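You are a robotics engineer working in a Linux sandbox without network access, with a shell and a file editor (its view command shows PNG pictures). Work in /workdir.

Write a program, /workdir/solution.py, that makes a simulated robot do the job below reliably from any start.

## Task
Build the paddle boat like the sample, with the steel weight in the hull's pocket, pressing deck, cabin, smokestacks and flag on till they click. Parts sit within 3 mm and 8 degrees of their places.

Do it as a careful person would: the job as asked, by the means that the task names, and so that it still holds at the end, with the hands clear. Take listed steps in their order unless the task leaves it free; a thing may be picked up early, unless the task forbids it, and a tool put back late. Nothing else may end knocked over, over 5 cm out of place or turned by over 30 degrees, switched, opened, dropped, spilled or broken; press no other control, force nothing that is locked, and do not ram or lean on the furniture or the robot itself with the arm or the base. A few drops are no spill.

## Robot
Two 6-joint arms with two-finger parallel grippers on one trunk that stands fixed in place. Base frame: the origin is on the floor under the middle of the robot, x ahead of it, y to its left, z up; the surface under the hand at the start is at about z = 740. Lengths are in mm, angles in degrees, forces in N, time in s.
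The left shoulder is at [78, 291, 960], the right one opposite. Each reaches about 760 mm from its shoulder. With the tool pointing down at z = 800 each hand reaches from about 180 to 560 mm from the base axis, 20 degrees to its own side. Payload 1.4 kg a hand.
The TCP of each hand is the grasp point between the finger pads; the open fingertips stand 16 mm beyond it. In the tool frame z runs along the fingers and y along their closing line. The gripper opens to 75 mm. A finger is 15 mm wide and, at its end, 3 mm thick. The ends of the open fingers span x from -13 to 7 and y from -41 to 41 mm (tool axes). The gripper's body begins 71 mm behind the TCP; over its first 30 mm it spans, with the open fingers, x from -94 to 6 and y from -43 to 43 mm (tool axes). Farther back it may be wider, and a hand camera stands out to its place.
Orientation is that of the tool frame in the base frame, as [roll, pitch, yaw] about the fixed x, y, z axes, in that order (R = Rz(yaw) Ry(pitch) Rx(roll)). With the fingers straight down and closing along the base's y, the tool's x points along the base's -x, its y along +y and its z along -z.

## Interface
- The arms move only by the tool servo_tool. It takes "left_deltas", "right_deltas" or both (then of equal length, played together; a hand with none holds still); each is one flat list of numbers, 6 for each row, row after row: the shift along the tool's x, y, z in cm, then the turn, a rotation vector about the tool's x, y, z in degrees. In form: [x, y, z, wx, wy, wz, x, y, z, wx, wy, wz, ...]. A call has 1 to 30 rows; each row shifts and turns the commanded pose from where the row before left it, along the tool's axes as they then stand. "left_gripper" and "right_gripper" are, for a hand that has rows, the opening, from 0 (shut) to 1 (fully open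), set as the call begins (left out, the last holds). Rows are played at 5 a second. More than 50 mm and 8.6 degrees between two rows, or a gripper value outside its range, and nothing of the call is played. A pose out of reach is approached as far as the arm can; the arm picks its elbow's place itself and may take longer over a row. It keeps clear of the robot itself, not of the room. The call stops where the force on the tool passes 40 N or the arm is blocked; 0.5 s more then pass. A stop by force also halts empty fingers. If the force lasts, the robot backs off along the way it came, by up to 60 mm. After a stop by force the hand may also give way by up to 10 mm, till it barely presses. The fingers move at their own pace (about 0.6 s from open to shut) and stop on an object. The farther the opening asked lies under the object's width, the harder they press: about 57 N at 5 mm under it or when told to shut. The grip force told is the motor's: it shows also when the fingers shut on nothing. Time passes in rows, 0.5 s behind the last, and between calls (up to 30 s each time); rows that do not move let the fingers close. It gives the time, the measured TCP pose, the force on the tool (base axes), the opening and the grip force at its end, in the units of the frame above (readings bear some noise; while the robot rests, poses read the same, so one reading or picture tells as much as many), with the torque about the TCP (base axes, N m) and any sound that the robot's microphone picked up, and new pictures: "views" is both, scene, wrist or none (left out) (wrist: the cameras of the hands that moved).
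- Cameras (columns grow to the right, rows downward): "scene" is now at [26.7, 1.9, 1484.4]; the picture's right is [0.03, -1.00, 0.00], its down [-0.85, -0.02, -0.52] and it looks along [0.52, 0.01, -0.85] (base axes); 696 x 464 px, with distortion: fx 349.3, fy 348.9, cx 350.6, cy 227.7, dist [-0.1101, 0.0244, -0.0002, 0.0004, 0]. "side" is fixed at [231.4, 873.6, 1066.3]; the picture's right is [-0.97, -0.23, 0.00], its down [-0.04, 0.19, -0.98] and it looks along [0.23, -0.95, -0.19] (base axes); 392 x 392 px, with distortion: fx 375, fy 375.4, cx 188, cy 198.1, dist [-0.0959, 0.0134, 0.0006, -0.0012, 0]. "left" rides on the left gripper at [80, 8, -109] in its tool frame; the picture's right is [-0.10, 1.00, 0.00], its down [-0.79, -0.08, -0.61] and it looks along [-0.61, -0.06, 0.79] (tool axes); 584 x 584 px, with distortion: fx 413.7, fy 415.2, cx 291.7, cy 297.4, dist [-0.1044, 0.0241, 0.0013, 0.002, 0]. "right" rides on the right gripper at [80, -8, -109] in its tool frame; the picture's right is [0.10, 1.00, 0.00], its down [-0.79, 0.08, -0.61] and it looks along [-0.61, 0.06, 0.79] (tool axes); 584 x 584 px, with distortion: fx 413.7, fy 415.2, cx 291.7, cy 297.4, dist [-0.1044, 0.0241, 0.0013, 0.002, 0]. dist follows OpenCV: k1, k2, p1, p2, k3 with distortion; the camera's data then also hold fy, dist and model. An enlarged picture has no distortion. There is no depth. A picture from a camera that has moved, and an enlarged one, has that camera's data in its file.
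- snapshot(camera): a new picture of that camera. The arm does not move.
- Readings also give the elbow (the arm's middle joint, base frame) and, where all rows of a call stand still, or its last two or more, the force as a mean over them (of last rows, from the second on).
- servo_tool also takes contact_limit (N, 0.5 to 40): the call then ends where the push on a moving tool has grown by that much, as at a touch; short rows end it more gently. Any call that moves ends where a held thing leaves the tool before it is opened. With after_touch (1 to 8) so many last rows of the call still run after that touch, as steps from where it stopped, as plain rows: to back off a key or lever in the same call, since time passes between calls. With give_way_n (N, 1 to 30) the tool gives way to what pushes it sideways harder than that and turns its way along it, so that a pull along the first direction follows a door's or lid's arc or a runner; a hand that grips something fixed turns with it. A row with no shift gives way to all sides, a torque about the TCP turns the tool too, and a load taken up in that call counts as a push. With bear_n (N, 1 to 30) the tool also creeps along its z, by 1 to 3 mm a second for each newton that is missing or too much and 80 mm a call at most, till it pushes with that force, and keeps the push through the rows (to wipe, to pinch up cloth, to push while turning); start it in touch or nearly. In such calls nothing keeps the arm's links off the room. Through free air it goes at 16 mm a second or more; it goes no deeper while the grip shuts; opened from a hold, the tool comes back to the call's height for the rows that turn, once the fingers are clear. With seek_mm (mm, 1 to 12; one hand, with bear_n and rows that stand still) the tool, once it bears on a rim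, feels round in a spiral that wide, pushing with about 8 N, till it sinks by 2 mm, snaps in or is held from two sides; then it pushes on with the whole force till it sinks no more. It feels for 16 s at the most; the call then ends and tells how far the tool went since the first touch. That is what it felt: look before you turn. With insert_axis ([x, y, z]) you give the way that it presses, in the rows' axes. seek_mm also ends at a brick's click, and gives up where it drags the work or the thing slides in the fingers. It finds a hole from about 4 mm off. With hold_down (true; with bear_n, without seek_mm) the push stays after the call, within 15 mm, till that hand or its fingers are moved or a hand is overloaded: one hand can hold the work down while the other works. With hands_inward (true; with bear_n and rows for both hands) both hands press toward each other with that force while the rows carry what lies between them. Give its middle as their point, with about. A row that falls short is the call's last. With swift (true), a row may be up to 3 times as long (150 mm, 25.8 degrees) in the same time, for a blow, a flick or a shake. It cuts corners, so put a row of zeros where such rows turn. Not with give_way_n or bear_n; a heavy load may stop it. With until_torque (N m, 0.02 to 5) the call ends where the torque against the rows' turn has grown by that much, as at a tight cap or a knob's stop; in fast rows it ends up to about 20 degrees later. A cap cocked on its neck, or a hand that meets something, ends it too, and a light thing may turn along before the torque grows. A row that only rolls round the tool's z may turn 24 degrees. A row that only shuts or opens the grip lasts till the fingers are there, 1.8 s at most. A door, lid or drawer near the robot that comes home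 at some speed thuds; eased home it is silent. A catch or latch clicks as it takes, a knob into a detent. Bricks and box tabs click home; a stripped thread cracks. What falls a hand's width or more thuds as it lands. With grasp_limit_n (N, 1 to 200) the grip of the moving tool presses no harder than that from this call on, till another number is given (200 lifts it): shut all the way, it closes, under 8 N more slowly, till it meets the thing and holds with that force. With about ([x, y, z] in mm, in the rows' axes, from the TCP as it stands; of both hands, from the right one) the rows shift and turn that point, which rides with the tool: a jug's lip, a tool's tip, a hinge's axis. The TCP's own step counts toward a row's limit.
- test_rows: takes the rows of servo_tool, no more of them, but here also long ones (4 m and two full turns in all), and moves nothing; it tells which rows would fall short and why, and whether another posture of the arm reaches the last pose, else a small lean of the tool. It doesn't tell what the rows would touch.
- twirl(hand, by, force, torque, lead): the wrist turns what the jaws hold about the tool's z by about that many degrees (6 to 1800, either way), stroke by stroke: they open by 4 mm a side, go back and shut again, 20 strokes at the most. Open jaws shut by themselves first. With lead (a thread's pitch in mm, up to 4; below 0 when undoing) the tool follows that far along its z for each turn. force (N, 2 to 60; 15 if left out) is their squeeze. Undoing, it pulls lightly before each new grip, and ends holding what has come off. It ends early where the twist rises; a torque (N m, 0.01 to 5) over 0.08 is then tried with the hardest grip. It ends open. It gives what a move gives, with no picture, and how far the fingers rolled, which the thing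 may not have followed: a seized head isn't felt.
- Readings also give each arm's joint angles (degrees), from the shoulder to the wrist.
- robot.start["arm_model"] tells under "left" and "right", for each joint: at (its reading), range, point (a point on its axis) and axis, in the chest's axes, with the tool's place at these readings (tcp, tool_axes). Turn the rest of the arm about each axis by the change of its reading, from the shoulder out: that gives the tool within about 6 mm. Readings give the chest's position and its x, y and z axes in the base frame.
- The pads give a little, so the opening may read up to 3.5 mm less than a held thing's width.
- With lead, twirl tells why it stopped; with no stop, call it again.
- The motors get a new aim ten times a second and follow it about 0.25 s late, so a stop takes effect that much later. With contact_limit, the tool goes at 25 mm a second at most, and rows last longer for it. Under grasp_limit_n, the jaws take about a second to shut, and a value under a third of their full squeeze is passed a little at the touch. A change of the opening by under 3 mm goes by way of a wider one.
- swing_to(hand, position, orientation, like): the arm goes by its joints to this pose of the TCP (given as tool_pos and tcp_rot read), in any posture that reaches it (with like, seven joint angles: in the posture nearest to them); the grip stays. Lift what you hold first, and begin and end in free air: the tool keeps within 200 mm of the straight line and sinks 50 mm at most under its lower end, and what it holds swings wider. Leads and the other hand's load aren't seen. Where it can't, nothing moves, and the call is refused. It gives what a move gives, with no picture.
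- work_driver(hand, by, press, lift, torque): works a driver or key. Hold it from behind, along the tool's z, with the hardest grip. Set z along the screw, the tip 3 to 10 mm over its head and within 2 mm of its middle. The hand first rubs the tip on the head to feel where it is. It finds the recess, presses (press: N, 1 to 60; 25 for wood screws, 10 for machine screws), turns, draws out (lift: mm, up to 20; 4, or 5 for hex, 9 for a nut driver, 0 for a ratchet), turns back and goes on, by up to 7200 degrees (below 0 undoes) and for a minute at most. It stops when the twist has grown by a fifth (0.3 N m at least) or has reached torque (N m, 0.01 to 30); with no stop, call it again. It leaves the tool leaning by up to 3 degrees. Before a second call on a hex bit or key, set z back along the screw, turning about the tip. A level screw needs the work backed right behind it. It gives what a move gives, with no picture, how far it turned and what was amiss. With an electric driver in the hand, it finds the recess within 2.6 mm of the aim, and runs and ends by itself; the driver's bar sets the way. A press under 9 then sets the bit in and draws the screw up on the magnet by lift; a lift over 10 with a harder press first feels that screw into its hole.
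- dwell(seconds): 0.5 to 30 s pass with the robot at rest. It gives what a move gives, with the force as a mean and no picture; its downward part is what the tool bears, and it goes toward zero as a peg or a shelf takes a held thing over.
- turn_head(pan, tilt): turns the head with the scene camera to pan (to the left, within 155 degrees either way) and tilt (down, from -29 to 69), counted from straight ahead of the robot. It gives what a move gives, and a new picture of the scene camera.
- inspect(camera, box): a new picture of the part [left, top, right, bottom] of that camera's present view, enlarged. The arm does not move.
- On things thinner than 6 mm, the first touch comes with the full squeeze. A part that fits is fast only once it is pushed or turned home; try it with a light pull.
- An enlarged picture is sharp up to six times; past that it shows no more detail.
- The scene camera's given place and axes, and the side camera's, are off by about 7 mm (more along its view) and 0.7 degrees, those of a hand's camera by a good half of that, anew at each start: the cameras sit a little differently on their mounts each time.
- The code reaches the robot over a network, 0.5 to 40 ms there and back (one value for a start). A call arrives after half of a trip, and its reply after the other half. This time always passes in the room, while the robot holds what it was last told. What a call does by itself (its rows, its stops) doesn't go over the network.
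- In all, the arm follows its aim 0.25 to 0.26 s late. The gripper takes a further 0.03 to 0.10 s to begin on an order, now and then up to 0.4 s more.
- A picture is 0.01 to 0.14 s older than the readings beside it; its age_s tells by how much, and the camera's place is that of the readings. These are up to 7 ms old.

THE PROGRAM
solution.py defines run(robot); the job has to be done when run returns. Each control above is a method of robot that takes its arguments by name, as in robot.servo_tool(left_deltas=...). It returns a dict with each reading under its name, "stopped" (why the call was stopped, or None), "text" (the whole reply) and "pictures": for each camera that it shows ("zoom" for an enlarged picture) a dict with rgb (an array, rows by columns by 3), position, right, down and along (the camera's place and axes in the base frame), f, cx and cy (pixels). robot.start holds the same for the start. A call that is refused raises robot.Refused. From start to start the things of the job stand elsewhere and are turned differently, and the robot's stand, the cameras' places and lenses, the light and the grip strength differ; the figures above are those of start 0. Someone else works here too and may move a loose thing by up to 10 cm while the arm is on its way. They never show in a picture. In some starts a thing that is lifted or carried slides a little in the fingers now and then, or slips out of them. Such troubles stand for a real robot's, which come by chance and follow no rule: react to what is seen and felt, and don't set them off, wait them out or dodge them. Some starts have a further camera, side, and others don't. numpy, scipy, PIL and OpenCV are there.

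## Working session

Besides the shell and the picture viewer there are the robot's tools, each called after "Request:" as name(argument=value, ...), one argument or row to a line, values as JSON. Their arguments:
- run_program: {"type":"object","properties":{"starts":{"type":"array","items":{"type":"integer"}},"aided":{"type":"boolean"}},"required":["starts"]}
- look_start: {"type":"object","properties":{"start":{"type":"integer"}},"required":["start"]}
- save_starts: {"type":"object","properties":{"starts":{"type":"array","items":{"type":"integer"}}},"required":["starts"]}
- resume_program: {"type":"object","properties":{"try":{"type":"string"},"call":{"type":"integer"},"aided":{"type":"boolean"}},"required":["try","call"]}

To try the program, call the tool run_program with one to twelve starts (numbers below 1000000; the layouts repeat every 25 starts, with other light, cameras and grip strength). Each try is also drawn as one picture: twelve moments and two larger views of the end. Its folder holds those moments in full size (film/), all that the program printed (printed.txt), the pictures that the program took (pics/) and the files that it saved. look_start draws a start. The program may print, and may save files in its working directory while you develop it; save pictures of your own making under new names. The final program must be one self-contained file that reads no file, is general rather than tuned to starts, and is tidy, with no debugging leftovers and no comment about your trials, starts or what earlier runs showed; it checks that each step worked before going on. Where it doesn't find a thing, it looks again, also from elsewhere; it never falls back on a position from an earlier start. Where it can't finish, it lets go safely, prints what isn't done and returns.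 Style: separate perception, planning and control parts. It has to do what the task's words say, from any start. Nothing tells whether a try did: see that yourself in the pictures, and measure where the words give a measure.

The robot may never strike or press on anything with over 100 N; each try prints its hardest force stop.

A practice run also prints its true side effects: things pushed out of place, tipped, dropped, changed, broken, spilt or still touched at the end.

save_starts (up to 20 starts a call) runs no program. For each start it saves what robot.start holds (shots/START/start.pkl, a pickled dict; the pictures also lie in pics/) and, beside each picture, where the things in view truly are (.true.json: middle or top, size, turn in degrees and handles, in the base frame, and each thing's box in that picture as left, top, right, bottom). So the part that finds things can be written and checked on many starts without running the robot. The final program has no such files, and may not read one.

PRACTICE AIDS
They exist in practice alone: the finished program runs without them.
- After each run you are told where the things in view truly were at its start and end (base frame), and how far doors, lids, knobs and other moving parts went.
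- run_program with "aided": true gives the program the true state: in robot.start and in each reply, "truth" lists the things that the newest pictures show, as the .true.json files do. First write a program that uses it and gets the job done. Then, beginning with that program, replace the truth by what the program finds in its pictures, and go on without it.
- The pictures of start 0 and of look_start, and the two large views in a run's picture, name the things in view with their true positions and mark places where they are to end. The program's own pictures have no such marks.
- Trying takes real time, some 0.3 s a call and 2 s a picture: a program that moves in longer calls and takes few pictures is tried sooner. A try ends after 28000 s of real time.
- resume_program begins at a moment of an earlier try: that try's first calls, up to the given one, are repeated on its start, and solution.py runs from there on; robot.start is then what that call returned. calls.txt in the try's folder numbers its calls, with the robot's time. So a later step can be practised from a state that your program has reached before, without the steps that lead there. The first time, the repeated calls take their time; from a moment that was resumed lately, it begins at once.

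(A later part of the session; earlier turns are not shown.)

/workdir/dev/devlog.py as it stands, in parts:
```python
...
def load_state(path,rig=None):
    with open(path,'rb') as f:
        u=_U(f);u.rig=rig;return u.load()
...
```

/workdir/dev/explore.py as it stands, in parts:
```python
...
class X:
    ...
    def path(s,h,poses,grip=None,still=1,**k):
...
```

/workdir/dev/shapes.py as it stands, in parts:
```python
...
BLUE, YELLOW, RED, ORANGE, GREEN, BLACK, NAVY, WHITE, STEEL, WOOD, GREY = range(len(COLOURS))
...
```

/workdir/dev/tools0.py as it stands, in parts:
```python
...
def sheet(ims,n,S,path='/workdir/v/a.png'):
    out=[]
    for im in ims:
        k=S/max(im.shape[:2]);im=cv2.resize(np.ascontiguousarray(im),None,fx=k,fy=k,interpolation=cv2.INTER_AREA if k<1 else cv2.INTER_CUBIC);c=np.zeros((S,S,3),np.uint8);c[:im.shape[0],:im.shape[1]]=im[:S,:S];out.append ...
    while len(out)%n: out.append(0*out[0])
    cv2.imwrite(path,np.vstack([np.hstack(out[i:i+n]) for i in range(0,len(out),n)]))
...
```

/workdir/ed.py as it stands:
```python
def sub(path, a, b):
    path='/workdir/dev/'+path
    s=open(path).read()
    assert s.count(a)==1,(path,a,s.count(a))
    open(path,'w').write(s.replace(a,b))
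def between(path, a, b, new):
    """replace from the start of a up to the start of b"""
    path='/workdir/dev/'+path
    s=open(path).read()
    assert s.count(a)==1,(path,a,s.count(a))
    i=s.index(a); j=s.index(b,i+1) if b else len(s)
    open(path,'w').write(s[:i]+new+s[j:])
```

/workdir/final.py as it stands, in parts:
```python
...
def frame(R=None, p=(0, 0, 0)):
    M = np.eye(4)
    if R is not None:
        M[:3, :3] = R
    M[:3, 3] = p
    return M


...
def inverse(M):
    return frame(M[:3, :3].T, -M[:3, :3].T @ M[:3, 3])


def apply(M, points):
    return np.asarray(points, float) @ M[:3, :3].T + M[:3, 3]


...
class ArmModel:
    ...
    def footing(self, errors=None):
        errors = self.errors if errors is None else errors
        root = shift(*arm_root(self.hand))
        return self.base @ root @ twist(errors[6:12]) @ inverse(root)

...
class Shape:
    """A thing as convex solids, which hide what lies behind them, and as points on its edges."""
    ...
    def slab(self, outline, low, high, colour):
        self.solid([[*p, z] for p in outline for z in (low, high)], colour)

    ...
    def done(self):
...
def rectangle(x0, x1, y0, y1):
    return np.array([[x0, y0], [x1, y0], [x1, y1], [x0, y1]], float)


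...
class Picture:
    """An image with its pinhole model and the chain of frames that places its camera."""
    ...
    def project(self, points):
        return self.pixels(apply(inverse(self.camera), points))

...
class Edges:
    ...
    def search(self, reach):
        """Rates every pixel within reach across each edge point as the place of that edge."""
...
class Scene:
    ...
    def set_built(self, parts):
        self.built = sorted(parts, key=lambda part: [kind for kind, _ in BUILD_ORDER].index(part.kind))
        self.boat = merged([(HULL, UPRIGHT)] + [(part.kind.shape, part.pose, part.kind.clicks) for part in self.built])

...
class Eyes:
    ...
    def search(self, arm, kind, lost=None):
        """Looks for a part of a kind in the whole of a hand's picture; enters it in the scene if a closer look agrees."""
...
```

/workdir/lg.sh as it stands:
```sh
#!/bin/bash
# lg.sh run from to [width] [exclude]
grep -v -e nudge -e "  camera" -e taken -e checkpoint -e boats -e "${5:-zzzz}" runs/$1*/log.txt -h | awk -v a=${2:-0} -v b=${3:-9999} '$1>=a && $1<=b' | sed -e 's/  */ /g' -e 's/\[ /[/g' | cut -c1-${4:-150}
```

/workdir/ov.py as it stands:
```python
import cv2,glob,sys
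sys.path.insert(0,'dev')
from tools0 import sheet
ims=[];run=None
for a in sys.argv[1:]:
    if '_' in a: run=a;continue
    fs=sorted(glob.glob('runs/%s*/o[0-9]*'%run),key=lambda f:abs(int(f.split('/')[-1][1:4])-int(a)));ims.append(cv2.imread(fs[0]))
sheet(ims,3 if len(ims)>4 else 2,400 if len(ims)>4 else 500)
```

```bash
cd /workdir; grep -n "STAND" dev/*.py; cat > t40.py <<'E'
import sys;sys.path.insert(0,'dev')
from task import *
import glob
for f in ('runs/051_start277/c360.pkl','runs/051_start277/c374.pkl','runs/051_start277/c335.pkl'):
    try: d=load_state(f)
    except Exception as e: print(f,e);continue
    scene=d['eyes']['scene'];scene.set_built(scene.built);arms=d['b']['arms']
    for p in scene.loose: print(f,p.kind.name,p.middle,apply(inverse(scene.base),p.middle))
    for a in arms: print(a.hand,a.q,a.held, a.model.footing()[:3,3]-scene.base[:3,3])
print(sorted(glob.glob('runs/051_start277/c*.pkl')));print(sorted(glob.glob('runs/051_start288/c*.pkl')))
for f in ('runs/051_start277/v364.pkl','runs/051_start288/v250.pkl','runs/051_start288/v302.pkl'):
    d=load_state(f);scene=d['scene'];a=d['arm']
    print([(p.kind.name,apply(inverse(scene.base),p.middle)) for p in scene.loose],apply(inverse(scene.base),a.eye),a.q)
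E
python t40.py; ./lg.sh 051_start288 330 640 170 route | grep -v -e placed -e "search [0-9]" | head -150
```

```text
dev/models.py:8:STAND = (-400.0, 157.0, -385.0, 385.0, 865.0, 915.0)    # the robot's own plate, in the base frame
dev/plan.py:5:STANDOFF = 45.0         # how far behind its grasp a hand stops to look
dev/plan.py:196:    q = np.array([arm.model.rough_joints(M) for M in (tools, tools @ shift(z=-STANDOFF), shift(z=rise) @ tools)])
dev/plan.py:299:            for back in (0.0, 8.0, 20.0, STANDOFF):
dev/plan.py:308:        eye = tool @ shift(z=0.0 if seated else -STANDOFF) @ arm.model.mount[:, 3]
dev/scene.py:123:        shape.slab(rectangle(*STAND[:4]), *STAND[4:], GREY)
dev/task.py:124:        if self.scene.hidden(part, arm.model.eye(arm.joints(tool(STANDOFF)))) > HIDDEN / 2:
dev/task.py:127:        self.travel(arm, arm.joints(tool(STANDOFF)), transfer.pick.opening)
dev/task.py:128:        for back in (STANDOFF - 12.0, 0.0):
dev/task.py:137:            arm.line(tool(STANDOFF), pace=8.0)
dev/task.py:266:        arm.line(arm.tool @ shift(z=-STANDOFF), pace=8.0)
dev/task.py:333:            arm.line(arm.tool @ shift(z=-STANDOFF / 2))
dev/task.py:401:                    arm.line(arm.tool @ shift(z=-STANDOFF), pace=8.0)
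runs/051_start277/c360.pkl [Errno 2] No such file or directory: 'runs/051_start277/c360.pkl'
runs/051_start277/c374.pkl [Errno 2] No such file or directory: 'runs/051_start277/c374.pkl'
runs/051_start277/c335.pkl [Errno 2] No such file or directory: 'runs/051_start277/c335.pkl'
['runs/051_start277/c026.pkl', 'runs/051_start277/c041.pkl', 'runs/051_start277/c075.pkl', 'runs/051_start277/c096.pkl', 'runs/051_start277/c122.pkl', 'runs/051_start277/c142.pkl', 'runs/051_start277/c171.pkl', 'runs/051_start277/c191.pkl', 'runs/051_start277/c215.pkl', 'runs/051_start277/c240.pkl', 'runs/051_start277/c265.pkl', 'runs/051_start277/c290.pkl', 'runs/051_start277/c315.pkl', 'runs/051_start277/c340.pkl']
['runs/051_start288/c026.pkl', 'runs/051_start288/c061.pkl', 'runs/051_start288/c081.pkl', 'runs/051_start288/c096.pkl', 'runs/051_start288/c121.pkl', 'runs/051_start288/c145.pkl', 'runs/051_start288/c173.pkl', 'runs/051_start288/c199.pkl', 'runs/051_start288/c251.pkl', 'runs/051_start288/c303.pkl', 'runs/051_start288/c355.pkl', 'runs/051_start288/c407.pkl', 'runs/051_start288/c479.pkl', 'runs/051_start288/c628.pkl']
[('flag', array([ 415.7, -368.6,  776.5])), ('smokestack', array([ 188. , -473. ,  766.2]))] [ 133.8 -410.2  916.1] [-51.8  10.6 135.5  37.5  91.2   2.7]
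[('flag', array([ 243.7, -388.4,  775.5])), ('smokestack', array([ 176.3, -460. ,  765.6]))] [ 148.9 -385.3  929.4] [-57.2   4.8 138.8  37.   91.6  14.2]
[('flag', array([ 243.7, -388.4,  775.5])), ('smokestack', array([ 177.1, -461.3,  765.6]))] [ 147.3 -386.4  929.1] [-57.8   4.8 138.9  36.9  91.4  13.7]
351 600 search None smokestack 0.79 [309.5 -127.1 13.4]
352 600 sight smokestack 0.83 [0. 0.3 -0. -0.3 0.1 0.7] [81.7]
352 600 PLAN smokestack right 0.89 final True w 19 43.00 43.00 [309.5 -126.7 13.4] tilt [0.4 0. ]
354 608 sight smokestack 0.16 [-0. 0.8 0. 0. -0. 1.5] [15.6]
355 608 SETBACK Setback('the smokestack is not where it was') 
363 615 head 0.86
363 615 at seat smokestack 0.00 [-0.1 0. 0. ]
363 615 found flag 0.79 [210.7 -130.8 23.4] lean 0 up 1.0
403 704 search None smokestack 0.80 [309.3 -126.7 13.4]
404 704 sight smokestack 0.81 [-0.3 0.6 0. -0.2 0.1 0.8] [79.3]
404 704 PLAN smokestack right 1.29 final True w 19 43.00 43.00 [309.1 -126.1 13.5] tilt [0.3 0. ]
406 711 sight smokestack 0.23 [0.6 0.4 0. -0.1 -0.2 0.7] [21.8]
407 711 SETBACK Setback('the smokestack is not where it was') 
415 718 head 0.87
415 718 at seat smokestack 0.00 [-0.1 0. 0. ]
415 718 found flag 0.77 [210.6 -130.8 23.4] lean 0 up 1.0
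455 807 search None smokestack 0.78 [309.3 -127.4 13.4]
456 807 sight smokestack 0.83 [0.2 0.3 -0. -0.3 0.1 0.8] [81.4]
456 807 PLAN smokestack right 1.47 final True w 19 43.00 43.00 [309.5 -127. 13.4] tilt [20.3 20. ]
458 812 sight smokestack 0.70 [-0.2 -0.1 -0.1 -0. -0. 0.2] [59.8]
460 814 sight smokestack 0.67 [0.1 0.2 0.1 0.1 -0.1 0. ] [61.7]
462 817 gripped 17.60 19
466 829 sight smokestack 0.47 [-0. -0.6 -1.5 -1. 1. 0. ] [42.7 82.5]
470 833 sight smokestack 0.41 [-0. 0. -0. -0. 0.1 0. ] [36.8 83.5]
470 833 lined 3.52 [-0.5 -0.4 1.5 0.3 0.7 -0.3]
472 835 sight smokestack 0.43 [-0. 0.1 0. -0. 0.2 0. ] [39.5 79.1]
472 835 sunk 0.80 [0. 0.] [0.6 -0.7 5.9 -0.5 -0.8 0.5] [-1.3 -0.5 1.7]
473 837 lowered [-0.5 -1.2 0.4 -0. -0. 0.3] [0.3 -0.1 2.2]
474 838 pushed 3.00 [-0.8 -1. 0.8 -0. 0.1 0.3] [2.9 -0.6 2.3]
475 839 >> heard: snap
475 839 pushed 5.00 [-1.2 0.1 2.1 -0.1 0.5 0.1] [0.2 -1.1 3.7]
477 840 sight smokestack 0.42 [0. -0. -0. 0. 0.1 0. ] [39.9 83.2]
479 843 PLAN flag right 0.67 final True w 16 40.00 40.00 [210.6 -130.8 23.4] tilt [15.1 15. ]
481 847 sight flag 0.82 [-2.4 0.3 -0.2 0.2 1.1 -0.8] [74.5]
483 848 sight flag 0.83 [-0.5 -0.1 -0. -0.1 0.4 -0. ] [75.8]
485 851 gripped 14.80 16
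489 862 sight flag 0.66 [-1.1 0. 3.4 0.4 0.2 1.7] [48.8 73.2]
491 865 sight flag 0.65 [0.1 0. -0.1 0.1 -0. 0. ] [49.8 77.6]
491 865 lined 6.18 [-0.1 -0.1 -1.2 0.5 0.3 -0.1]
493 867 sight flag 0.67 [0. 0. 0. 0. -0. -0.] [54.8 73.2]
493 867 sunk 0.80 [0. 0.] [1.4 -1. 6.2 -0.7 -0.7 -0.1] [-0.6 -0.1 1.6]
496 873 sight flag 0.66 [0. 0. -0. -0. 0.1 -0. ] [48.7 70.5]
496 873 sunk 1.30 [0. 0.] [1.1 -0.8 6.1 -0.7 -0.7 -0.3] [-3.8 0.3 3.5]
499 878 sight flag 0.70 [0. 0. 0. 0. -0.1 -0. ] [59.2 75.1]
499 878 sunk None [0. 0.] [0.6 -0.7 6.1 -0.6 -0.9 -0.2] [0.2 0.4 3.5]
505 884 sight flag 0.66 [0.1 -0. -0.1 -0.1 -0. 0.1] [52.3 78.3]
505 884 lined 5.31 [-0.6 0.6 -0.3 0.5 0.8 -0.5]
508 886 sight flag 0.64 [-0.1 -0. 0. -0. 0.1 0.1] [50.5 81.5]
508 886 lined 5.35 [0.1 0.1 -0.3 0.5 0.6 -0.2]
510 888 sight flag 0.62 [-0. 0.1 0. -0. 0.1 -0. ] [43.7 69.2]
510 888 sunk 0.80 [-0.2 0. ] [-0.3 -1.2 7.6 -0.6 -0.7 0.1] [-2. -0.4 2.2]
513 893 sight flag 0.64 [0. -0. 0. -0. 0. -0.] [50.7 75.6]
513 893 sunk 1.30 [-0.2 0. ] [-0.2 -2.4 6.3 -0.7 -1. 0.2] [-2.4 0.5 1.9]
516 899 sight flag 0.64 [0. -0. 0. -0. -0.1 -0. ] [47.7 75.7]
516 899 sunk None [-0.2 0. ] [-1.1 -3. 6. -0.7 -1.2 0.3] [-2.9 -0.2 2.7]
521 904 sight flag 0.66 [-0. -0. -0. -0. 0.1 0.1] [50.8 81.8]
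521 904 lined 4.24 [0. 0.1 0.8 0.8 0. 0.2]
523 906 sight flag 0.66 [-0. 0. 0. -0. 0. -0.] [52.5 74.6]
523 906 sunk 0.80 [-0.2 0.2] [1. -1.4 7.7 -1.1 -0.2 -0.2] [-1.2 0.1 0.9]
526 911 sight flag 0.68 [0. -0. 0. -0. -0. -0.] [54. 77.2]
526 911 sunk 1.30 [-0.2 0.2] [1.6 -2.7 6.3 -1.3 -0.5 -0.3] [-1.8 -0.5 1.6]
532 917 sight flag 0.64 [0. 0. -0. 0. -0. 0.1] [45.3 82.1]
532 917 lined 4.21 [-0.3 -0.1 0.8 0.3 0.4 -0.6]
534 919 sight flag 0.68 [-0. 0. 0. -0. -0. -0.1] [53.4 75.3]
534 919 sunk 0.80 [-0.2 0.2] [0.6 -1.5 6.6 -0.6 -0.8 0.6] [-1. -0.2 0.6]
537 924 sight flag 0.68 [0.1 -0. -0. 0. -0.1 -0.1] [51.9 72.7]
537 924 sunk 1.30 [-0.2 0.2] [0.1 -2. 6.2 -0.5 -1. 0.6] [0.1 -0.1 1.3]
540 930 sight flag 0.66 [0. -0. -0. -0.1 0. -0. ] [47.7 73.2]
540 930 sunk None [-0.2 0.2] [-1. -2.5 6.1 -0.6 -1.1 0.7] [0. -1.1 2.4]
553 942 sight flag 0.68 [0. 0. -0. 0. -0. 0.] [51.8 80.8]
553 942 lined 4.57 [0.6 -0.9 0.4 0.4 0.3 0.4]
555 943 sight flag 0.67 [-0. 0.1 0. 0.1 0.1 0. ] [50.6 84.2]
555 943 lined 4.49 [-0. -0.5 0.5 0.3 0.3 0.3]
557 945 sight flag 0.67 [0. -0. 0. -0.1 -0.1 -0. ] [48.1 72.3]
557 945 sunk 0.80 [-0.2 0.2] [0.1 -1.3 7.9 -0.7 -0.7 -0.1] [0. 0.6 1.7]
560 951 sight flag 0.68 [0. -0. 0. -0.1 0. -0. ] [50.7 76.2]
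560 951 sunk 1.30 [-0.2 0.2] [0.1 -2.6 6.3 -0.8 -1. 0. ] [-3.3 0.7 3. ]
563 956 sight flag 0.69 [0. -0. 0. -0. 0. 0.] [51.7 77.6]
563 956 sunk None [-0.2 0.2] [-0.6 -2.7 6.2 -0.9 -1. 0.1] [0.9 0.4 3.5]
568 961 sight flag 0.66 [0. 0.1 -0. 0. -0. 0.1] [49.6 81.1]
568 961 lined 5.24 [-0.1 0.2 -0.2 0.7 0.3 0.1]
570 963 sight flag 0.68 [-0. -0. 0. -0. 0.1 0. ] [51.5 70.8]
570 963 sunk 0.80 [-0.2 0.2] [0.7 -1.4 7.2 -1. -0.5 -0.1] [-2.1 0.3 0.6]
573 968 sight flag 0.69 [0. -0. -0. -0. 0. -0.] [54.3 70.6]
573 968 sunk 1.30 [-0.2 0.2] [0.7 -1.9 6.2 -1.2 -0.7 0. ] [-2.1 0. 1.2]
576 974 sight flag 0.69 [0. 0. 0. -0. -0.1 -0. ] [51.9 72. ]
576 974 sunk None [-0.2 0.2] [-0.3 -2.3 6.2 -1.2 -0.8 0.2] [0.3 -0.7 1.5]
583 980 sight flag 0.68 [0. 0.1 -0. 0.1 -0. 0.1] [49.8 86.8]
583 980 lined 5.14 [0.1 -0.2 -0.1 0.6 0.4 0. ]
585 982 sight flag 0.71 [-0. -0.1 0. -0. 0.1 0. ] [53.7 72.9]
585 982 sunk 0.80 [-0.2 0.2] [1.4 -2. 6.4 -1.2 -0.8 -0. ] [-3.2 0.1 1.6]
588 988 sight flag 0.70 [-0. 0. 0. -0. 0.1 -0. ] [54.6 74.6]
588 988 sunk 1.30 [-0.2 0.2] [1. -2.3 6.4 -1.2 -0.9 0. ] [-2.9 0.8 1.3]
591 993 sight flag 0.70 [0. -0. -0. -0. -0.1 -0. ] [50.9 74.3]
591 993 sunk None [-0.2 0.2] [-0. -2.5 6.2 -1.3 -1. 0.1] [-0.9 -0.4 2.6]
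601 1003 sight flag 0.66 [0. 0. -0. 0. -0. 0.1] [46.5 84.3]
601 1003 lined 3.92 [-0.2 -0.4 1.1 0.8 0.4 -0. ]
603 1005 sight flag 0.67 [0. -0. 0. -0. -0.1 0. ] [45.9 76.7]
603 1005 sunk 0.80 [-0.2 0.2] [0.1 -0.1 7.3 -1. -0.6 0. ] [-2.5 0.2 0.4]
606 1010 sight flag 0.68 [-0. -0. 0. -0. -0. -0.] [49.7 70.4]
606 1010 sunk 1.30 [-0.2 0.2] [-0.1 -1.2 6.3 -1.1 -0.9 0.2] [-2.4 -0.1 1.9]
609 1015 sight flag 0.66 [-0. -0. 0. -0. 0.1 0. ] [47.8 73.5]
609 1015 sunk None [-0.2 0.2] [-1.5 -0.7 4.2 -0.9 -1. 0.4] [-2. -0.3 0.1]
610 1017 lowered [1. -0.4 -0.2 -0.3 -0.2 -0.2] [4.6 0.5 -0.4]
611 1018 pushed 3.00 [0.8 -0.1 -0.1 -0.3 -0.2 -0.2] [-1.5 -0.6 -0.3]
612 1019 pushed 5.00 [0.6 0.5 0.4 -0.1 -0.1 -0.2] [-1.9 0.2 1.7]
613 1020 pushed 7.00 [0.9 0.8 0.6 -0.2 -0.1 -0.2] [1.8 -1.5 4.7]
615 1025 pushed 9.00 [0.5 0.8 1.1 -0.2 0.2 -0.3] [0.2 -0.7 6.9]
617 1030 pushed 12.00 [0.4 1.3 1.4 -0.2 0.2 -0.3] [2. -1.1 9.2]
619 1035 pushed 15.00 [-0.2 1.8 1.9 -0.1 0.4 -0.3] [0.1 -0.9 11.3]
621 1040 pushed 19.00 [-0.8 2.7 2.9 0.1 0.6 -0.3] [-1.8 1.1 15. ]
623 1044 pushed 19.00 [-0.7 2.6 2.9 0.1 0.5 -0.3] [0.1 0.1 16.2]
625 1046 sight flag 0.67 [-0. 0. -0. -0. 0.1 0.1] [51.7 65.8]
628 1049 sight flag 0.89 [0.2 -0.2 -0.2 -0.1 -1. 1. ] [87.5 78.1]
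628 1049 RESULT flag [-0.9 -0.5 -0.2] 1.80 clicked False
628 1049 SETBACK Setback('the flag has not clicked on') 
628 1049 PLAN flag right 0.83 final True w 16 40.00 40.00 [50.2 -0.5 53.5] tilt [1.2 0. ]
631 1058 sight flag 0.87 [1.9 0.5 0. 0.1 1.3 -0.4] [81. 83.1]
633 1059 sight flag 0.87 [-0. 0. -0.1 0. 0.1 -0.1] [83.5 76. 0.6]
637 1064 gripped 14.40 16
638 1065 lowered [-1.2 0.2 0.6 0. -0.1 -0.2] [-4.9 0.6 0.9]
639 1066 pushed 3.00 [-1.4 0.6 1. -0.1 0.4 -0.1] [1.2 -1. 0.2]
640 1067 pushed 5.00 [-1.8 0.7 1.6 -0.1 0.6 -0.1] [0.1 -0.7 2.3]
```

```bash
cd /workdir; ./lg.sh 051_start288 640 700 170 route | grep -v -e placed | head -20; python ov.py 051_start288 483 489 499 609 625 628; grep -n "FLAG\b" dev/models.py; grep -n "def flag" -A22 dev/models.py | head -60
```

```text
640 1067 pushed 5.00 [-1.8 0.7 1.6 -0.1 0.6 -0.1] [0.1 -0.7 2.3]
641 1068 >> heard: snap
641 1068 pushed 7.00 [-2.1 1.2 2.7 -0.1 0.7 -0.1] [-2.7 0.3 2.8]
643 1069 sight flag 0.79 [0.3 -0.1 0.6 -0.1 0.7 -0.6] [76.8 74.5]
646 1072 sight flag 0.88 [-0.3 -0.1 -0.5 -0.1 0.2 -0.1] [84.3 75.2 69.9]
646 1072 RESULT flag [0.9 0. -2.2] 0.71 clicked True
654 1080 head 0.82
654 1080 REVIEW paddle wheel axle 0.89 [-0.8 -0.1 -0. ]
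654 1080 REVIEW life ring 0.76 [-0.2 1.1 0. ]
213:FALLEN_FLAG = tuple(turn(1, 90) @ turn(2, a) for a in (-70, 70, 180))
252:FLAG = Kind("flag", flag_shape(), UPRIGHT[None], (UPRIGHT,) + FALLEN_FLAG, spot=(GREEN, (8, 0, 37.5)), areas=(8, 260), tries=8,
255:                   *(Hold((0, 180), 16, (-2, 2), -4.0, (x, 0), 1.0, False, rest) for rest in FALLEN_FLAG for x in (9, 13))),
260:               (STACK, shift(8, 0, ROOF_TOP)), (FLAG, shift(45, 0, DECK_TOP))]
103:def flag_shape():
104-    shape = Shape()
105-    shape.lathe([(8.05, 0.1), (8.05, 14.9)], WHITE)
106-    shape.lathe(peg(2.0, 14.9, 47, (0.8, 1.0)), WHITE, rooted=True, sides=16)
107-    shape.polyhedron([[x, y, z] for y in (-1, 1) for x, z in ((1.5, 29.1), (1.5, 45.1), (21.3, 38.1))], GREEN)
108-    return shape.done()
109-
110-
111-def fittings_shape():
112-    """The low things that are fixed to the board, and the next kit's board."""
113-    shape = Shape()
114-    shape.slab(rectangle(TABLE[0] - 60, TABLE[0], *BOARD[2:]), TABLE_TOP, 0, WOOD)
115-    for x in (-296, -272):
116-        shape.slab(rectangle(x - 2.5, x + 2.5, -97, -3), 0, 3, WOOD)
117-    shape.slab(rectangle(272, 279, -63, -56), 0, 7, WOOD)
118-    shape.slab(rectangle(233, 305, -1, 17), 0, 0.2, WHITE)
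119-    return shape.done()
120-
121-
122-# A finger's sections along the tool's z: z, front x, back x, and inner and outer y beyond half the opening.
123-FINGER = np.array([(-60, 8.3, -92.8, 2.8, 23.6), (-50, 7.9, -66.1, 2.1, 21.4), (-35, 7.5, -46.9, 1.2, 15.5),
124-                   (-20, 7.3, -35.2, 0.76, 9.2), (-8, 6.8, -25.4, 0.3, 5.75), (2, 6.9, -17.3, -0.1, 4.2),
125-                   (10, 7.0, -10.6, 0.0, 2.7), (15.8, 5.7, -5.1, 0.0, 2.5)])
```

View /workdir/v/a.png

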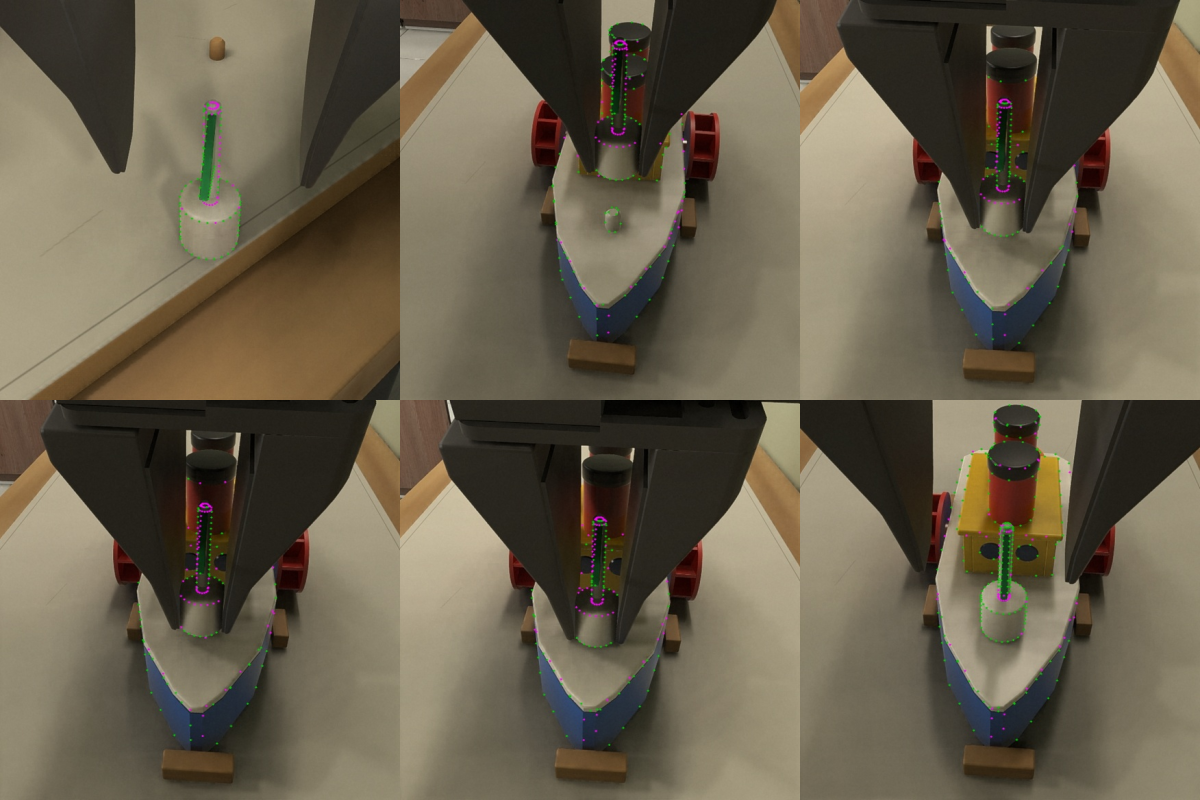

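```bash
cd /workdir; cat > t41.py <<'E'
import sys;sys.path.insert(0,'dev')
from task import *
from tools0 import sheet
ims=[]
for f in ('runs/051_start277/v212.pkl','runs/051_start277/v215.pkl','runs/051_start277/v209.pkl','runs/051_start288/v250.pkl','runs/051_start288/v251.pkl','runs/051_start288/v247.pkl'):
    d=load_state(f);scene=d['scene'];a=d['arm']
    pic=Picture(d['data'],[d['camera']],d['white'][a.hand])
    im=np.ascontiguousarray(pic.rgb[...,::-1]).copy()
    for (x,y,z),col in (((166,-440,865),(0,255,0)),((157,-385,915),(0,0,255)),((166,-440,845),(255,0,0))):
        P=np.array([(x-t,y,z) for t in np.arange(0,200,2.)]+[(x,y+t,z) for t in np.arange(0,200,2.)])
        Pw=apply(scene.base,P)
        front=apply(inverse(d['camera'].M),Pw)[:,2]>20
        for p in pic.project(Pw[front]):
            if np.abs(p).max()<3000: cv2.circle(im,tuple(int(v) for v in p),2,col,-1)
    ims.append(im[::-1,::-1].copy())
sheet(ims,3,450)
E
python t41.py; python - <<'E'
import glob,re,numpy as np
pairs=[]
for f in glob.glob('/workdir/runs/0[2-5]*/log.txt'):
    prev=None;kind=None
    for l in open(f):
        if ' PLAN ' in l: prev=None;kind=l.split('PLAN')[1].split()[0]
        m=re.search(r'sunk 0.80 \[(.*?)\] \[(.*?)\]',l)
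        if m and kind!='steel':
            s=np.array(m[1].split(),float);o=np.array(m[2].split(),float);d=o[:2]-s
            if prev is not None: pairs.append((kind,prev,d))
            prev=d
for k in set(p[0] for p in pairs):
    A=np.array([p[1] for p in pairs if p[0]==k]);B=np.array([p[2] for p in pairs if p[0]==k])
    print(k,len(A),'gain',(A*B).sum()/(A*A).sum(),'rms',np.sqrt((B**2).sum(1).mean()),np.sqrt(((B-.5*A)**2).sum(1).mean()))
E
```

```text
smokestack 23 gain 0.2907861369399831 rms 1.416363991536688 1.3712101922405433
flag 9 gain 0.6250395194435662 rms 1.6346933113652304 1.1636866703140785
cabin 1 gain 0.9769911504424781 rms 2.3259406699226015 1.1412712210513327
deck 21 gain 0.10363247863247863 rms 0.972967967955095 1.1846237095944574
```

View /workdir/v/a.png

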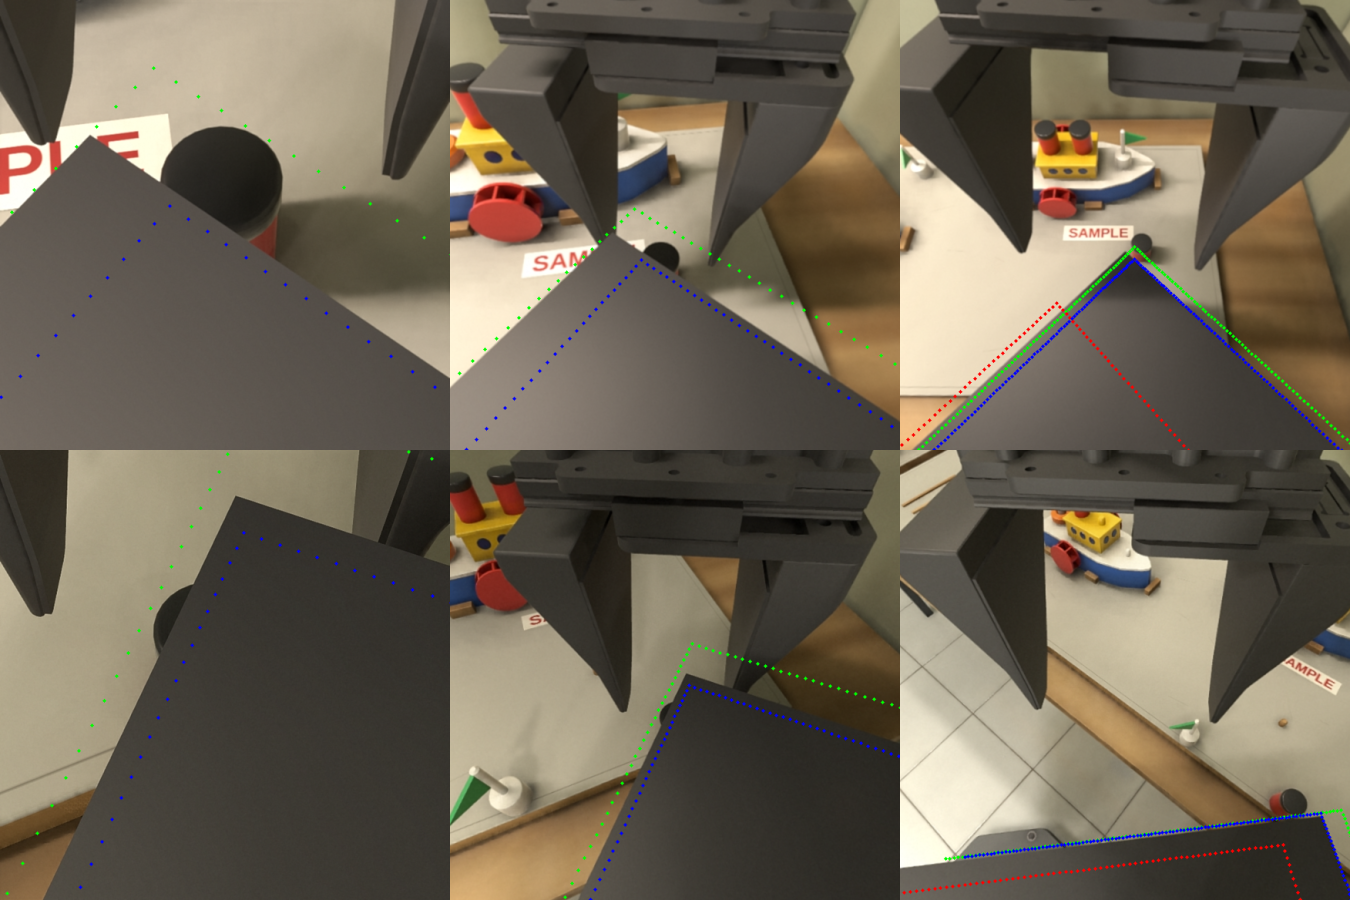

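```bash
cd /workdir; cat dev/fit.py | sed -n 1,254p; sed -n 95,175p dev/shapes.py; sed -n 1,16p dev/models.py
```

```text
import numpy as np
import cv2
from geom import *
from shapes import *


class Pose:
    """A frame to be estimated, with its prior: a standard deviation for each of its own six axes, or a covariance."""

    def __init__(self, M, spread=None):
        self.M, self.prior = M.copy(), M.copy()
        spread = np.asarray(spread, float) if spread is not None else None
        self.information = None if spread is None else np.diag(spread ** -2.0) if spread.ndim == 1 else np.linalg.inv(spread)
        self.covariance = None


def compose(chain):
    M = np.eye(4)
    for link in chain:
        M = M @ (link.M if isinstance(link, Pose) else link)
    return M


def reported_pose(data):
    u, _, vt = np.linalg.svd(np.array([data["right"], data["down"], data["along"]]).T)
    return frame(u @ vt, data["position"])


class Picture:
    """An image with its pinhole model and the chain of frames that places its camera."""

    def __init__(self, data, chain=None, white=(1.0, 1.0, 1.0)):
        self.f, self.centre = float(data["f"]), np.array([data["cx"], data["cy"]], float) - PIXEL_ORIGIN
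        rgb = np.ascontiguousarray(data["rgb"])
        if "dist" in data:
            seen = np.array([[self.f, 0, self.centre[0]], [0, data["fy"], self.centre[1]], [0, 0, 1]])
            ideal = np.array([[self.f, 0, self.centre[0]], [0, self.f, self.centre[1]], [0, 0, 1]])
            rgb = cv2.undistort(rgb, seen, np.asarray(data["dist"], float), None, ideal)
        self.rgb = rgb
        self.size = np.array(rgb.shape[1::-1])
        self.image = cv2.GaussianBlur(rgb.astype(np.float32) / np.float32(white), (0, 0), 0.7)
        self.reported = reported_pose(data)
        self.chain = chain if chain is not None else [self.reported]

    @property
    def camera(self):
        return compose(self.chain)

    def pixels(self, local):
        return local[..., :2] / np.maximum(local[..., 2:], 1.0) * self.f + self.centre

    def project(self, points):
        return self.pixels(apply(inverse(self.camera), points))

    def rays(self, pixels):
        flat = (np.asarray(pixels, float) - self.centre) / self.f
        return unit(np.concatenate([flat, np.ones_like(flat[..., :1])], -1))

    def inside(self, pixels, margin=0.0):
        return ((pixels >= margin) & (pixels <= self.size - 1 - margin)).all(-1)

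    def sample(self, pixels):
        pixels = pixels.astype(np.float32)
        return cv2.remap(self.image, pixels[..., 0], pixels[..., 1], cv2.INTER_LINEAR, borderMode=cv2.BORDER_REPLICATE)


PIXEL_ORIGIN = 0.5


def ramp(x, low, high):
    return np.clip((x - low) / (high - low), 0.0, 1.0)


def likeness(rgb, colour, shade=0.0):
    """How well white-balanced pixels match a colour, from 0 to 1; shade is how far off red and orange may look."""
    r, g, b = rgb[..., 0] + 4, rgb[..., 1] + 4, rgb[..., 2] + 4
    if colour in (BLUE, NAVY):
        return ramp((b - r) / (b + r), 0.08, 0.22)
    if colour == YELLOW:
        return ramp((g - b) / (g + b), 0.12, 0.3) * ramp(g / r, 0.68, 0.76) * ramp(r / g, 0.85, 0.95)
    if colour == RED:
        return ramp((r - g) / (r + g) + shade / 2, 0.2, 0.36) * ramp((g - b) / (r - b + 1e-3) - shade, 0.3, 0.2)
    if colour == ORANGE:
        return (ramp((r - b) / (r + b) + 1.4 * shade, 0.38, 0.52) * ramp((g - b) / (r - b + 1e-3) + shade / 2, 0.15, 0.25)
                * ramp(g / r - shade / 4, 0.8, 0.72))
    if colour == GREEN:
        return ramp((g - r) / (g + r), 0.07, 0.2) * ramp(g / b, 1.0, 1.15)
    top, low = np.maximum(np.maximum(r, g), b), np.minimum(np.minimum(r, g), b)
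    if colour in (BLACK, GREY):
        return ramp(top, 135.0, 85.0) * ramp(top - low, 45.0, 25.0)
    return ramp((top - low) / (top + low), 0.3 if colour == STEEL else 0.24, 0.14)


class Body:
    """A shape at the end of a chain of frames. One that is not matched only hides others."""

    def __init__(self, shape, chain, matched=True):
        self.shape, self.chain, self.matched = shape, chain, matched

    @property
    def place(self):
        return compose(self.chain)


def cast(picture, bodies, pixels):
    """Depth, colour and index of the nearest body behind each pixel."""
    rays, camera = picture.rays(pixels), picture.camera
    depth, colour, owner = np.full(len(rays), np.inf), np.full(len(rays), -1), np.full(len(rays), -1)
    for k, body in enumerate(bodies):
        M = inverse(body.place) @ camera
        d, c = body.shape.cast(M[:3, 3], rays @ M[:3, :3].T)
        nearer = d < depth
        depth[nearer], colour[nearer], owner[nearer] = d[nearer], c[nearer], k
    return depth, colour, owner


class Edges:
    """The edge points of a body that a picture should show, and the steps of colour found across them."""

    def __init__(self, picture, body, bodies, limit=400):
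        self.picture, self.body = picture, body
        shape, M = body.shape, inverse(picture.camera) @ body.place
        eye = inverse(M)[:3, 3]
        view = unit(eye - shape.points)
        facing_a, facing_b = (shape.normal_a * view).sum(1), (shape.normal_b * view).sum(1)
        outline = facing_a * facing_b < 0
        local = apply(M, shape.points)
        pixels = picture.pixels(local)
        along = picture.pixels(local + 0.5 * shape.tangents @ M[:3, :3].T) - pixels
        span = 2 * np.linalg.norm(along, axis=1)
        keep = outline | (shape.sharp & (np.minimum(facing_a, facing_b) > 0.08))
        keep &= (local[:, 2] > 10) & (span * local[:, 2] / picture.f > 0.25)
        wanted = keep.sum()
        keep &= picture.inside(pixels, 4)
        index = np.flatnonzero(keep)
        thinning = max(1.0, len(index) / (1.6 * limit))
        index = index[(np.arange(int(len(index) / thinning)) * thinning).astype(int)]
        normals = unit(np.c_[along[index, 1], -along[index, 0]])
        sides = np.concatenate([pixels[index] + k * 1.5 * normals for k in (-1, 1)])
        depth, colour, owner = (a.reshape(2, -1) for a in cast(picture, bodies, sides))
        distance = np.linalg.norm(local[index], axis=1)
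        slack = 1.0 + 4.0 * distance / picture.f
        own = owner == bodies.index(body)
        covered = ((depth < distance - slack) & ~own).any(0)
        self.exposed = (1.0 - covered.mean()) * keep.sum() / max(wanted, 1) if len(index) else 0.0
        hidden = (depth < distance - slack).all(0) | covered | ~own.any(0)
        lifted = shape.points[index] + 0.4 * unit(shape.normal_a[index] + shape.normal_b[index])
        hidden |= shape.cast(eye, unit(lifted - eye))[0] < np.linalg.norm(lifted - eye, axis=1) - 0.3
        shown = ~hidden
        self.index, self.normals, self.sides = index[shown], normals[shown], colour[:, shown]
        self.outline = outline[self.index] | (self.sides[0] != self.sides[1])
        up = np.maximum(shape.normal_a[self.index] @ body.place[2, :3], shape.normal_b[self.index] @ body.place[2, :3])
        mirror = shape.colours[self.index] == STEEL
        self.outline[mirror] = up[mirror] > 0.7
        self.trust = np.where(self.outline, 1.0, np.where(mirror, 0.25, 0.5))
        self.points, self.origins = shape.points[self.index], pixels[self.index]
        self.lengths = (span * shape.lengths)[self.index] * thinning

    def search(self, reach):
        """Rates every pixel within reach across each edge point as the place of that edge."""
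        stride = max(1.0, reach / 14.0)
        half = int(np.ceil(reach / stride)) + 3
        steps = np.arange(-half, half + 1) * stride
        line = self.origins[:, None] + steps[None, :, None] * self.normals[:, None]
        aside = np.clip(self.lengths / 3, 1.0, 3.0)[:, None, None] * (self.normals[:, ::-1] * [1, -1])[:, None]
        rgb = sum(self.picture.sample(line + k * aside) for k in (-1, 0, 1)) / 3
        change = rgb[:, 2:] - rgb[:, :-2]
        bright = change.mean(2)
        step = np.sqrt(bright ** 2 + 0.5 * ((change - bright[..., None]) ** 2).mean(2))
        belief = np.ones_like(step)
        for side, sign in ((0, 1.0), (1, -1.0)):
            differs = self.sides[side] != self.sides[1 - side]
            for colour in np.unique(self.sides[side]):
                rows = self.sides[side] == colour
                if colour in (-1, WOOD):
                    continue
                padded = np.pad(rgb[rows], ((0, 0), (2, 2), (0, 0)), mode="edge")
                near, far = (padded[:, :-6], padded[:, 6:])[::int(sign)]
                near, far = likeness(near, colour, 0.2), likeness(far, colour)
                fits = 0.5 + 0.5 * near if colour == STEEL else 0.1 + 0.9 * near
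                if colour < WHITE or colour == GREY:
                    fits = fits * np.where(differs[rows, None], 1.0 - 0.85 * far, 1.0)
                elif colour == WHITE:
                    fits = fits * np.where((self.sides[1 - side][rows, None] < 0) & (sign * bright[rows] > 0), 0.5, 1.0)
                belief[rows] *= fits
        left, middle, right = step[:, :-2], step[:, 1:-1], step[:, 2:]
        peak = (middle >= left) & (middle > right) & self.picture.inside(line[:, 2:-2], 1)
        fine = np.clip(0.5 * (left - right) / np.minimum(left - 2 * middle + right, -1e-6), -0.5, 0.5)
        self.offsets = steps[2:-2] + fine * stride
        strength = middle ** 2 / (middle ** 2 + 8.0 ** 2) * (0.4 + 0.6 * middle / (step.max(1, keepdims=True) + 1e-6))
        self.ratings = np.where(peak, strength * belief[:, 1:-1], 0.0)

    def residuals(self, sigma):
        """For each point: how far the best step lies across it, and its weight."""
        now = self.picture.project(apply(self.body.place, self.points))
        miss = self.offsets - ((now - self.origins) * self.normals).sum(1)[:, None]
        weight = self.ratings / (1 + (miss / sigma) ** 2) ** 2
        best = np.arange(len(miss)), weight.argmax(1)
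        return miss[best], weight[best] * self.trust

    def jacobians(self):
        """How each point moves across its edge with each free frame of the two chains."""
        camera = self.picture.camera
        world = apply(self.body.place, self.points)
        local = apply(inverse(camera), world)
        pull = np.c_[self.normals, -(self.normals * local[:, :2]).sum(1) / local[:, 2]] * (self.picture.f / local[:, 2:])
        pull = pull @ camera[:3, :3].T
        for chain, sign in ((self.body.chain, 1.0), (self.picture.chain, -1.0)):
            for k, link in enumerate(chain):
                if isinstance(link, Pose) and link.information is not None:
                    M = compose(chain[:k + 1])
                    yield link, sign * np.c_[pull @ M[:3, :3], np.radians(np.cross(world - M[:3, 3], pull)) @ M[:3, :3]]

    def support(self, sigma=1.5):
        """The share of the outline, by length, that the picture bears out."""
        if not self.outline.any():
            return 0.0
        return float(np.average(ramp(self.residuals(sigma)[1], 0.05, 0.4)[self.outline], weights=self.lengths[self.outline]))


EDGE_NOISE = 1.5


def align(pictures, bodies, reaches=(12.0, 4.0), limit=400):
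    """Moves the free frames till the bodies' edges lie on those in the pictures; returns the matches."""
    free = []
    for chain in [p.chain for p in pictures] + [b.chain for b in bodies]:
        free += [link for link in chain if isinstance(link, Pose) and link.information is not None and link not in free]
    matches, normal = [], None
    for reach in reaches:
        matches = [Edges(picture, body, bodies, limit) for picture in pictures for body in bodies if body.matched]
        matches = [m for m in matches if len(m.index) > 3]
        for match in matches:
            match.search(reach)
        for sigma in np.geomspace(reach * 0.8, max(1.0, reach * 0.2), 7):
            normal, pull = np.zeros((6 * len(free),) * 2), np.zeros(6 * len(free))
            for k, link in enumerate(free):
                own = slice(6 * k, 6 * k + 6)
                normal[own, own] = link.information
                pull[own] = link.information @ untwist(inverse(link.M) @ link.prior)
            for match in matches:
                miss, weight = match.residuals(sigma)
                weight = weight * np.minimum(match.lengths / 6.0, 1.0) / max(EDGE_NOISE, 0.6 * sigma) ** 2
                J = np.zeros((len(miss), len(pull)))
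                for link, block in match.jacobians():
                    J[:, 6 * free.index(link):6 * free.index(link) + 6] += block
                normal += J.T @ (J * weight[:, None])
                pull += J.T @ (weight * miss)
            for link, step in zip(free, np.linalg.solve(normal, pull).reshape(-1, 6)):
                link.M = link.M @ twist(step)
    covariance = np.linalg.inv(normal)
    for k, link in enumerate(free):
        link.covariance = covariance[6 * k:6 * k + 6, 6 * k:6 * k + 6]
    return matches
    def disc(self, place, radius, colour):
        """A round spot of colour on a face."""
        ring = [apply(place, [radius * np.cos(a), radius * np.sin(a), 0]) for a in np.arange(13) * np.pi / 6]
        for a, b in zip(ring, ring[1:]):
            self.edge(a, b, place[:3, 2], place[:3, 2], colour, mark=True, count=1)
        self.solid([p + h * place[:3, 2] for p in ring[:-1] for h in (-0.2, 0.05)], colour)

    def add(self, other, place, edged=True):
        for _, corners, colour, _, _ in other.solids:
            self.solid(apply(place, corners), colour)
        edges = np.array(other._edges if edged else []).reshape(-1, 15)
        edges[:, :12] = (edges[:, :12].reshape(-1, 3) @ place[:3, :3].T).reshape(-1, 12)
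        edges[:, :3] += place[:3, 3]
        self._edges += list(edges)

    def done(self):
        E = np.array(self._edges).reshape(-1, 15)
        self.points, self.tangents, self.normal_a, self.normal_b = E[:, :3], E[:, 3:6], E[:, 6:9], E[:, 9:12]
        self.colours, self.lengths = E[:, 12].astype(int), E[:, 14]
        self.sharp = (E[:, 13] > 0) | ((self.normal_a * self.normal_b).sum(1) < 0.8)
        self.vertices = np.vstack([s[1] for s in self.solids])
        self.low, self.high = self.vertices.min(0), self.vertices.max(0)
        self.centre = (self.low + self.high) / 2
        self.radius = np.linalg.norm(self.vertices - self.centre, axis=1).max()
        self.centres, self.radii = np.array([s[3] for s in self.solids]), np.array([s[4] for s in self.solids])
        return self

    def cast(self, origin, rays):
        """How far each unit ray goes till it meets the shape, and the colour that it meets."""
        depth, colour = np.full(len(rays), np.inf), np.full(len(rays), -1)
        towards = self.centres - origin
        near = (towards ** 2).sum(1) - (rays @ towards.T) ** 2 < self.radii ** 2
        for k in np.flatnonzero(near.any(0)):
            planes, index = self.solids[k][0], np.flatnonzero(near[:, k])
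            slope = rays[index] @ planes[:, :3].T
            t = -(planes[:, :3] @ origin + planes[:, 3]) / np.where(np.abs(slope) < 1e-9, 1e-9, slope)
            enter, leave = np.where(slope < 0, t, -np.inf).max(1), np.where(slope < 0, np.inf, t).min(1)
            hit = (enter < leave) & (enter > 0) & (enter < depth[index])
            depth[index[hit]], colour[index[hit]] = enter[hit], self.solids[k][2]
        return depth, colour

    @cached_property
    def skin(self):
        """Points all over the surface, about 2 mm apart."""
        points = []
        for solid in self.solids:
            for triangle in solid[1][ConvexHull(solid[1]).simplices]:
                sides = np.linalg.norm(np.roll(triangle, 1, 0) - np.roll(triangle, 2, 0), axis=1)
                tip, a, b = np.roll(triangle, -sides.argmin(), 0)
                u, v = np.meshgrid(*[np.linspace(0, 1, int(n / 1.8) + 2) for n in (sides.max(), sides.min())])
                points.append((tip + u[..., None] * (a - tip + v[..., None] * (b - a))).reshape(-1, 3))
        return thinned(np.vstack([self.vertices] + points), 2.0)


def thinned(points, spacing):
    cells = np.floor(points / spacing).astype(np.int64) @ [1, 4096, 4096 ** 2]
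    return points[np.unique(cells, return_index=True)[1]]


def merged(pieces):
    """One shape out of pieces: each a shape, its place and, if given, whether its edges are to be matched."""
    whole = Shape()
    for piece in pieces:
        whole.add(*piece)
    return whole.done()


def rectangle(x0, x1, y0, y1):
    return np.array([[x0, y0], [x1, y0], [x1, y1], [x0, y1]], float)


def inset(outline, by):
    """A counter-clockwise outline moved inward."""
    steps = np.roll(outline, -1, 0) - outline
    after = unit(np.c_[-steps[:, 1], steps[:, 0]])
    before = np.roll(after, 1, 0)
    return outline + by * (before + after) / (1 + (before * after).sum(1))[:, None]


def peg(radius, low, high, bevel):
    return [(radius, low), (radius, high - bevel[1]), (radius - bevel[0], high)]
from dataclasses import dataclass
from shapes import *

# All places are in the hull's frame: origin on the board under its middle, x to the bow, y away from the robot.
BOARD_HEIGHT = 752.0
BOARD, TABLE = (-371.0, 383.0, -135.0, 119.5), (-393.0, 490.0, -178.0, 170.0)
TABLE_TOP = -12.0
STAND = (-400.0, 157.0, -385.0, 385.0, 865.0, 915.0)    # the robot's own plate, in the base frame
SAMPLE = shift(249.0, 70.0)
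HALF_OUTLINE = np.array([(-77, 21), (-69, 29), (23, 29), (51, 21), (71, 8), (77, 2)], float)
OUTLINE = np.vstack([HALF_OUTLINE * [1, -1], HALF_OUTLINE[::-1]])
AXLE_X = -19.0


def hull_shape():
    shape, inner = Shape(3.0), inset(OUTLINE, 3.0)
```

```bash
cd /workdir; cp -r dev /tmp/dev_bak10; python - <<'E'
from ed import *
sub('models.py',"STAND = (-400.0, 157.0, -385.0, 385.0, 865.0, 915.0)    # the robot's own plate, in the base frame\n","")
sub('models.py',"# A finger's sections along",'''def plate_shape():
    """The plate that the robot's arms stand on, in the base frame. It can reach over the table."""
    shape = Shape()
    shape.slab(rectangle(-400, 165, -435, 435), 840, 860, GREY)
    return shape.done()


# A finger's sections along''')
E
grep -n "FITTINGS" dev/*.py; grep -n "robot_body\|bodies()\[" dev/*.py; grep -n "def arm_balls" -A16 dev/kin.py
```

```text
dev/models.py:216:HULL, FITTINGS, CARRIAGE = hull_shape(), fittings_shape(), carriage_shape()
dev/plan.py:114:        cloud = np.vstack([scene.boat.skin, SAMPLE_SKIN, FITTINGS.skin])
dev/scene.py:112:        return ([Body(self.boat, [UPRIGHT], matched), Body(SAMPLE_BOAT, [UPRIGHT], matched), Body(FITTINGS, [UPRIGHT], False)]
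dev/eyes.py:101:        robot = scene.robot_body({hand: arm.q for hand, arm in self.rig.arms.items()})
dev/eyes.py:112:        self.unseen = points[~picture.inside(pixels) | (cast(picture, scene.bodies()[:2] + [robot], pixels)[2] >= 0)]
dev/eyes.py:279:        self.place_camera(arm, picture, self.scene.bodies()[2:] + self.hand_bodies(arm, camera))
dev/scene.py:120:    def robot_body(self, joints):
106:def arm_balls(hand, q):
107-    links = arm_links(hand, q)
108-    return np.array([apply(links[link], middle) for link, middle, _ in ARM_BALLS]), np.array([b[2] for b in ARM_BALLS], float)
109-
110-
111-MODEL_SPREAD = np.array([0.4, 0.4, 0.4, 3, 3, 3, 12, 12, 10, 0.5, 0.5, 0.8, 0.6, 0.6, 0.8, 0.15, 0.15, 0.15])
112-
113-
114-class ArmModel:
115-    """Where the hand and its camera truly are for given readings, learnt from the camera's sightings of the boats.
116-
117-    The unknowns are the joints' offsets, the error in the shoulder's place and that in the camera's mount."""
118-
119-    def __init__(self, hand, base, mount):
120-        self.hand, self.base, self.rated_mount = hand, base, mount
121-        self.errors = np.r_[np.zeros(10), -1.0, np.zeros(7)]
122-        self.covariance = np.diag(MODEL_SPREAD ** 2)
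```

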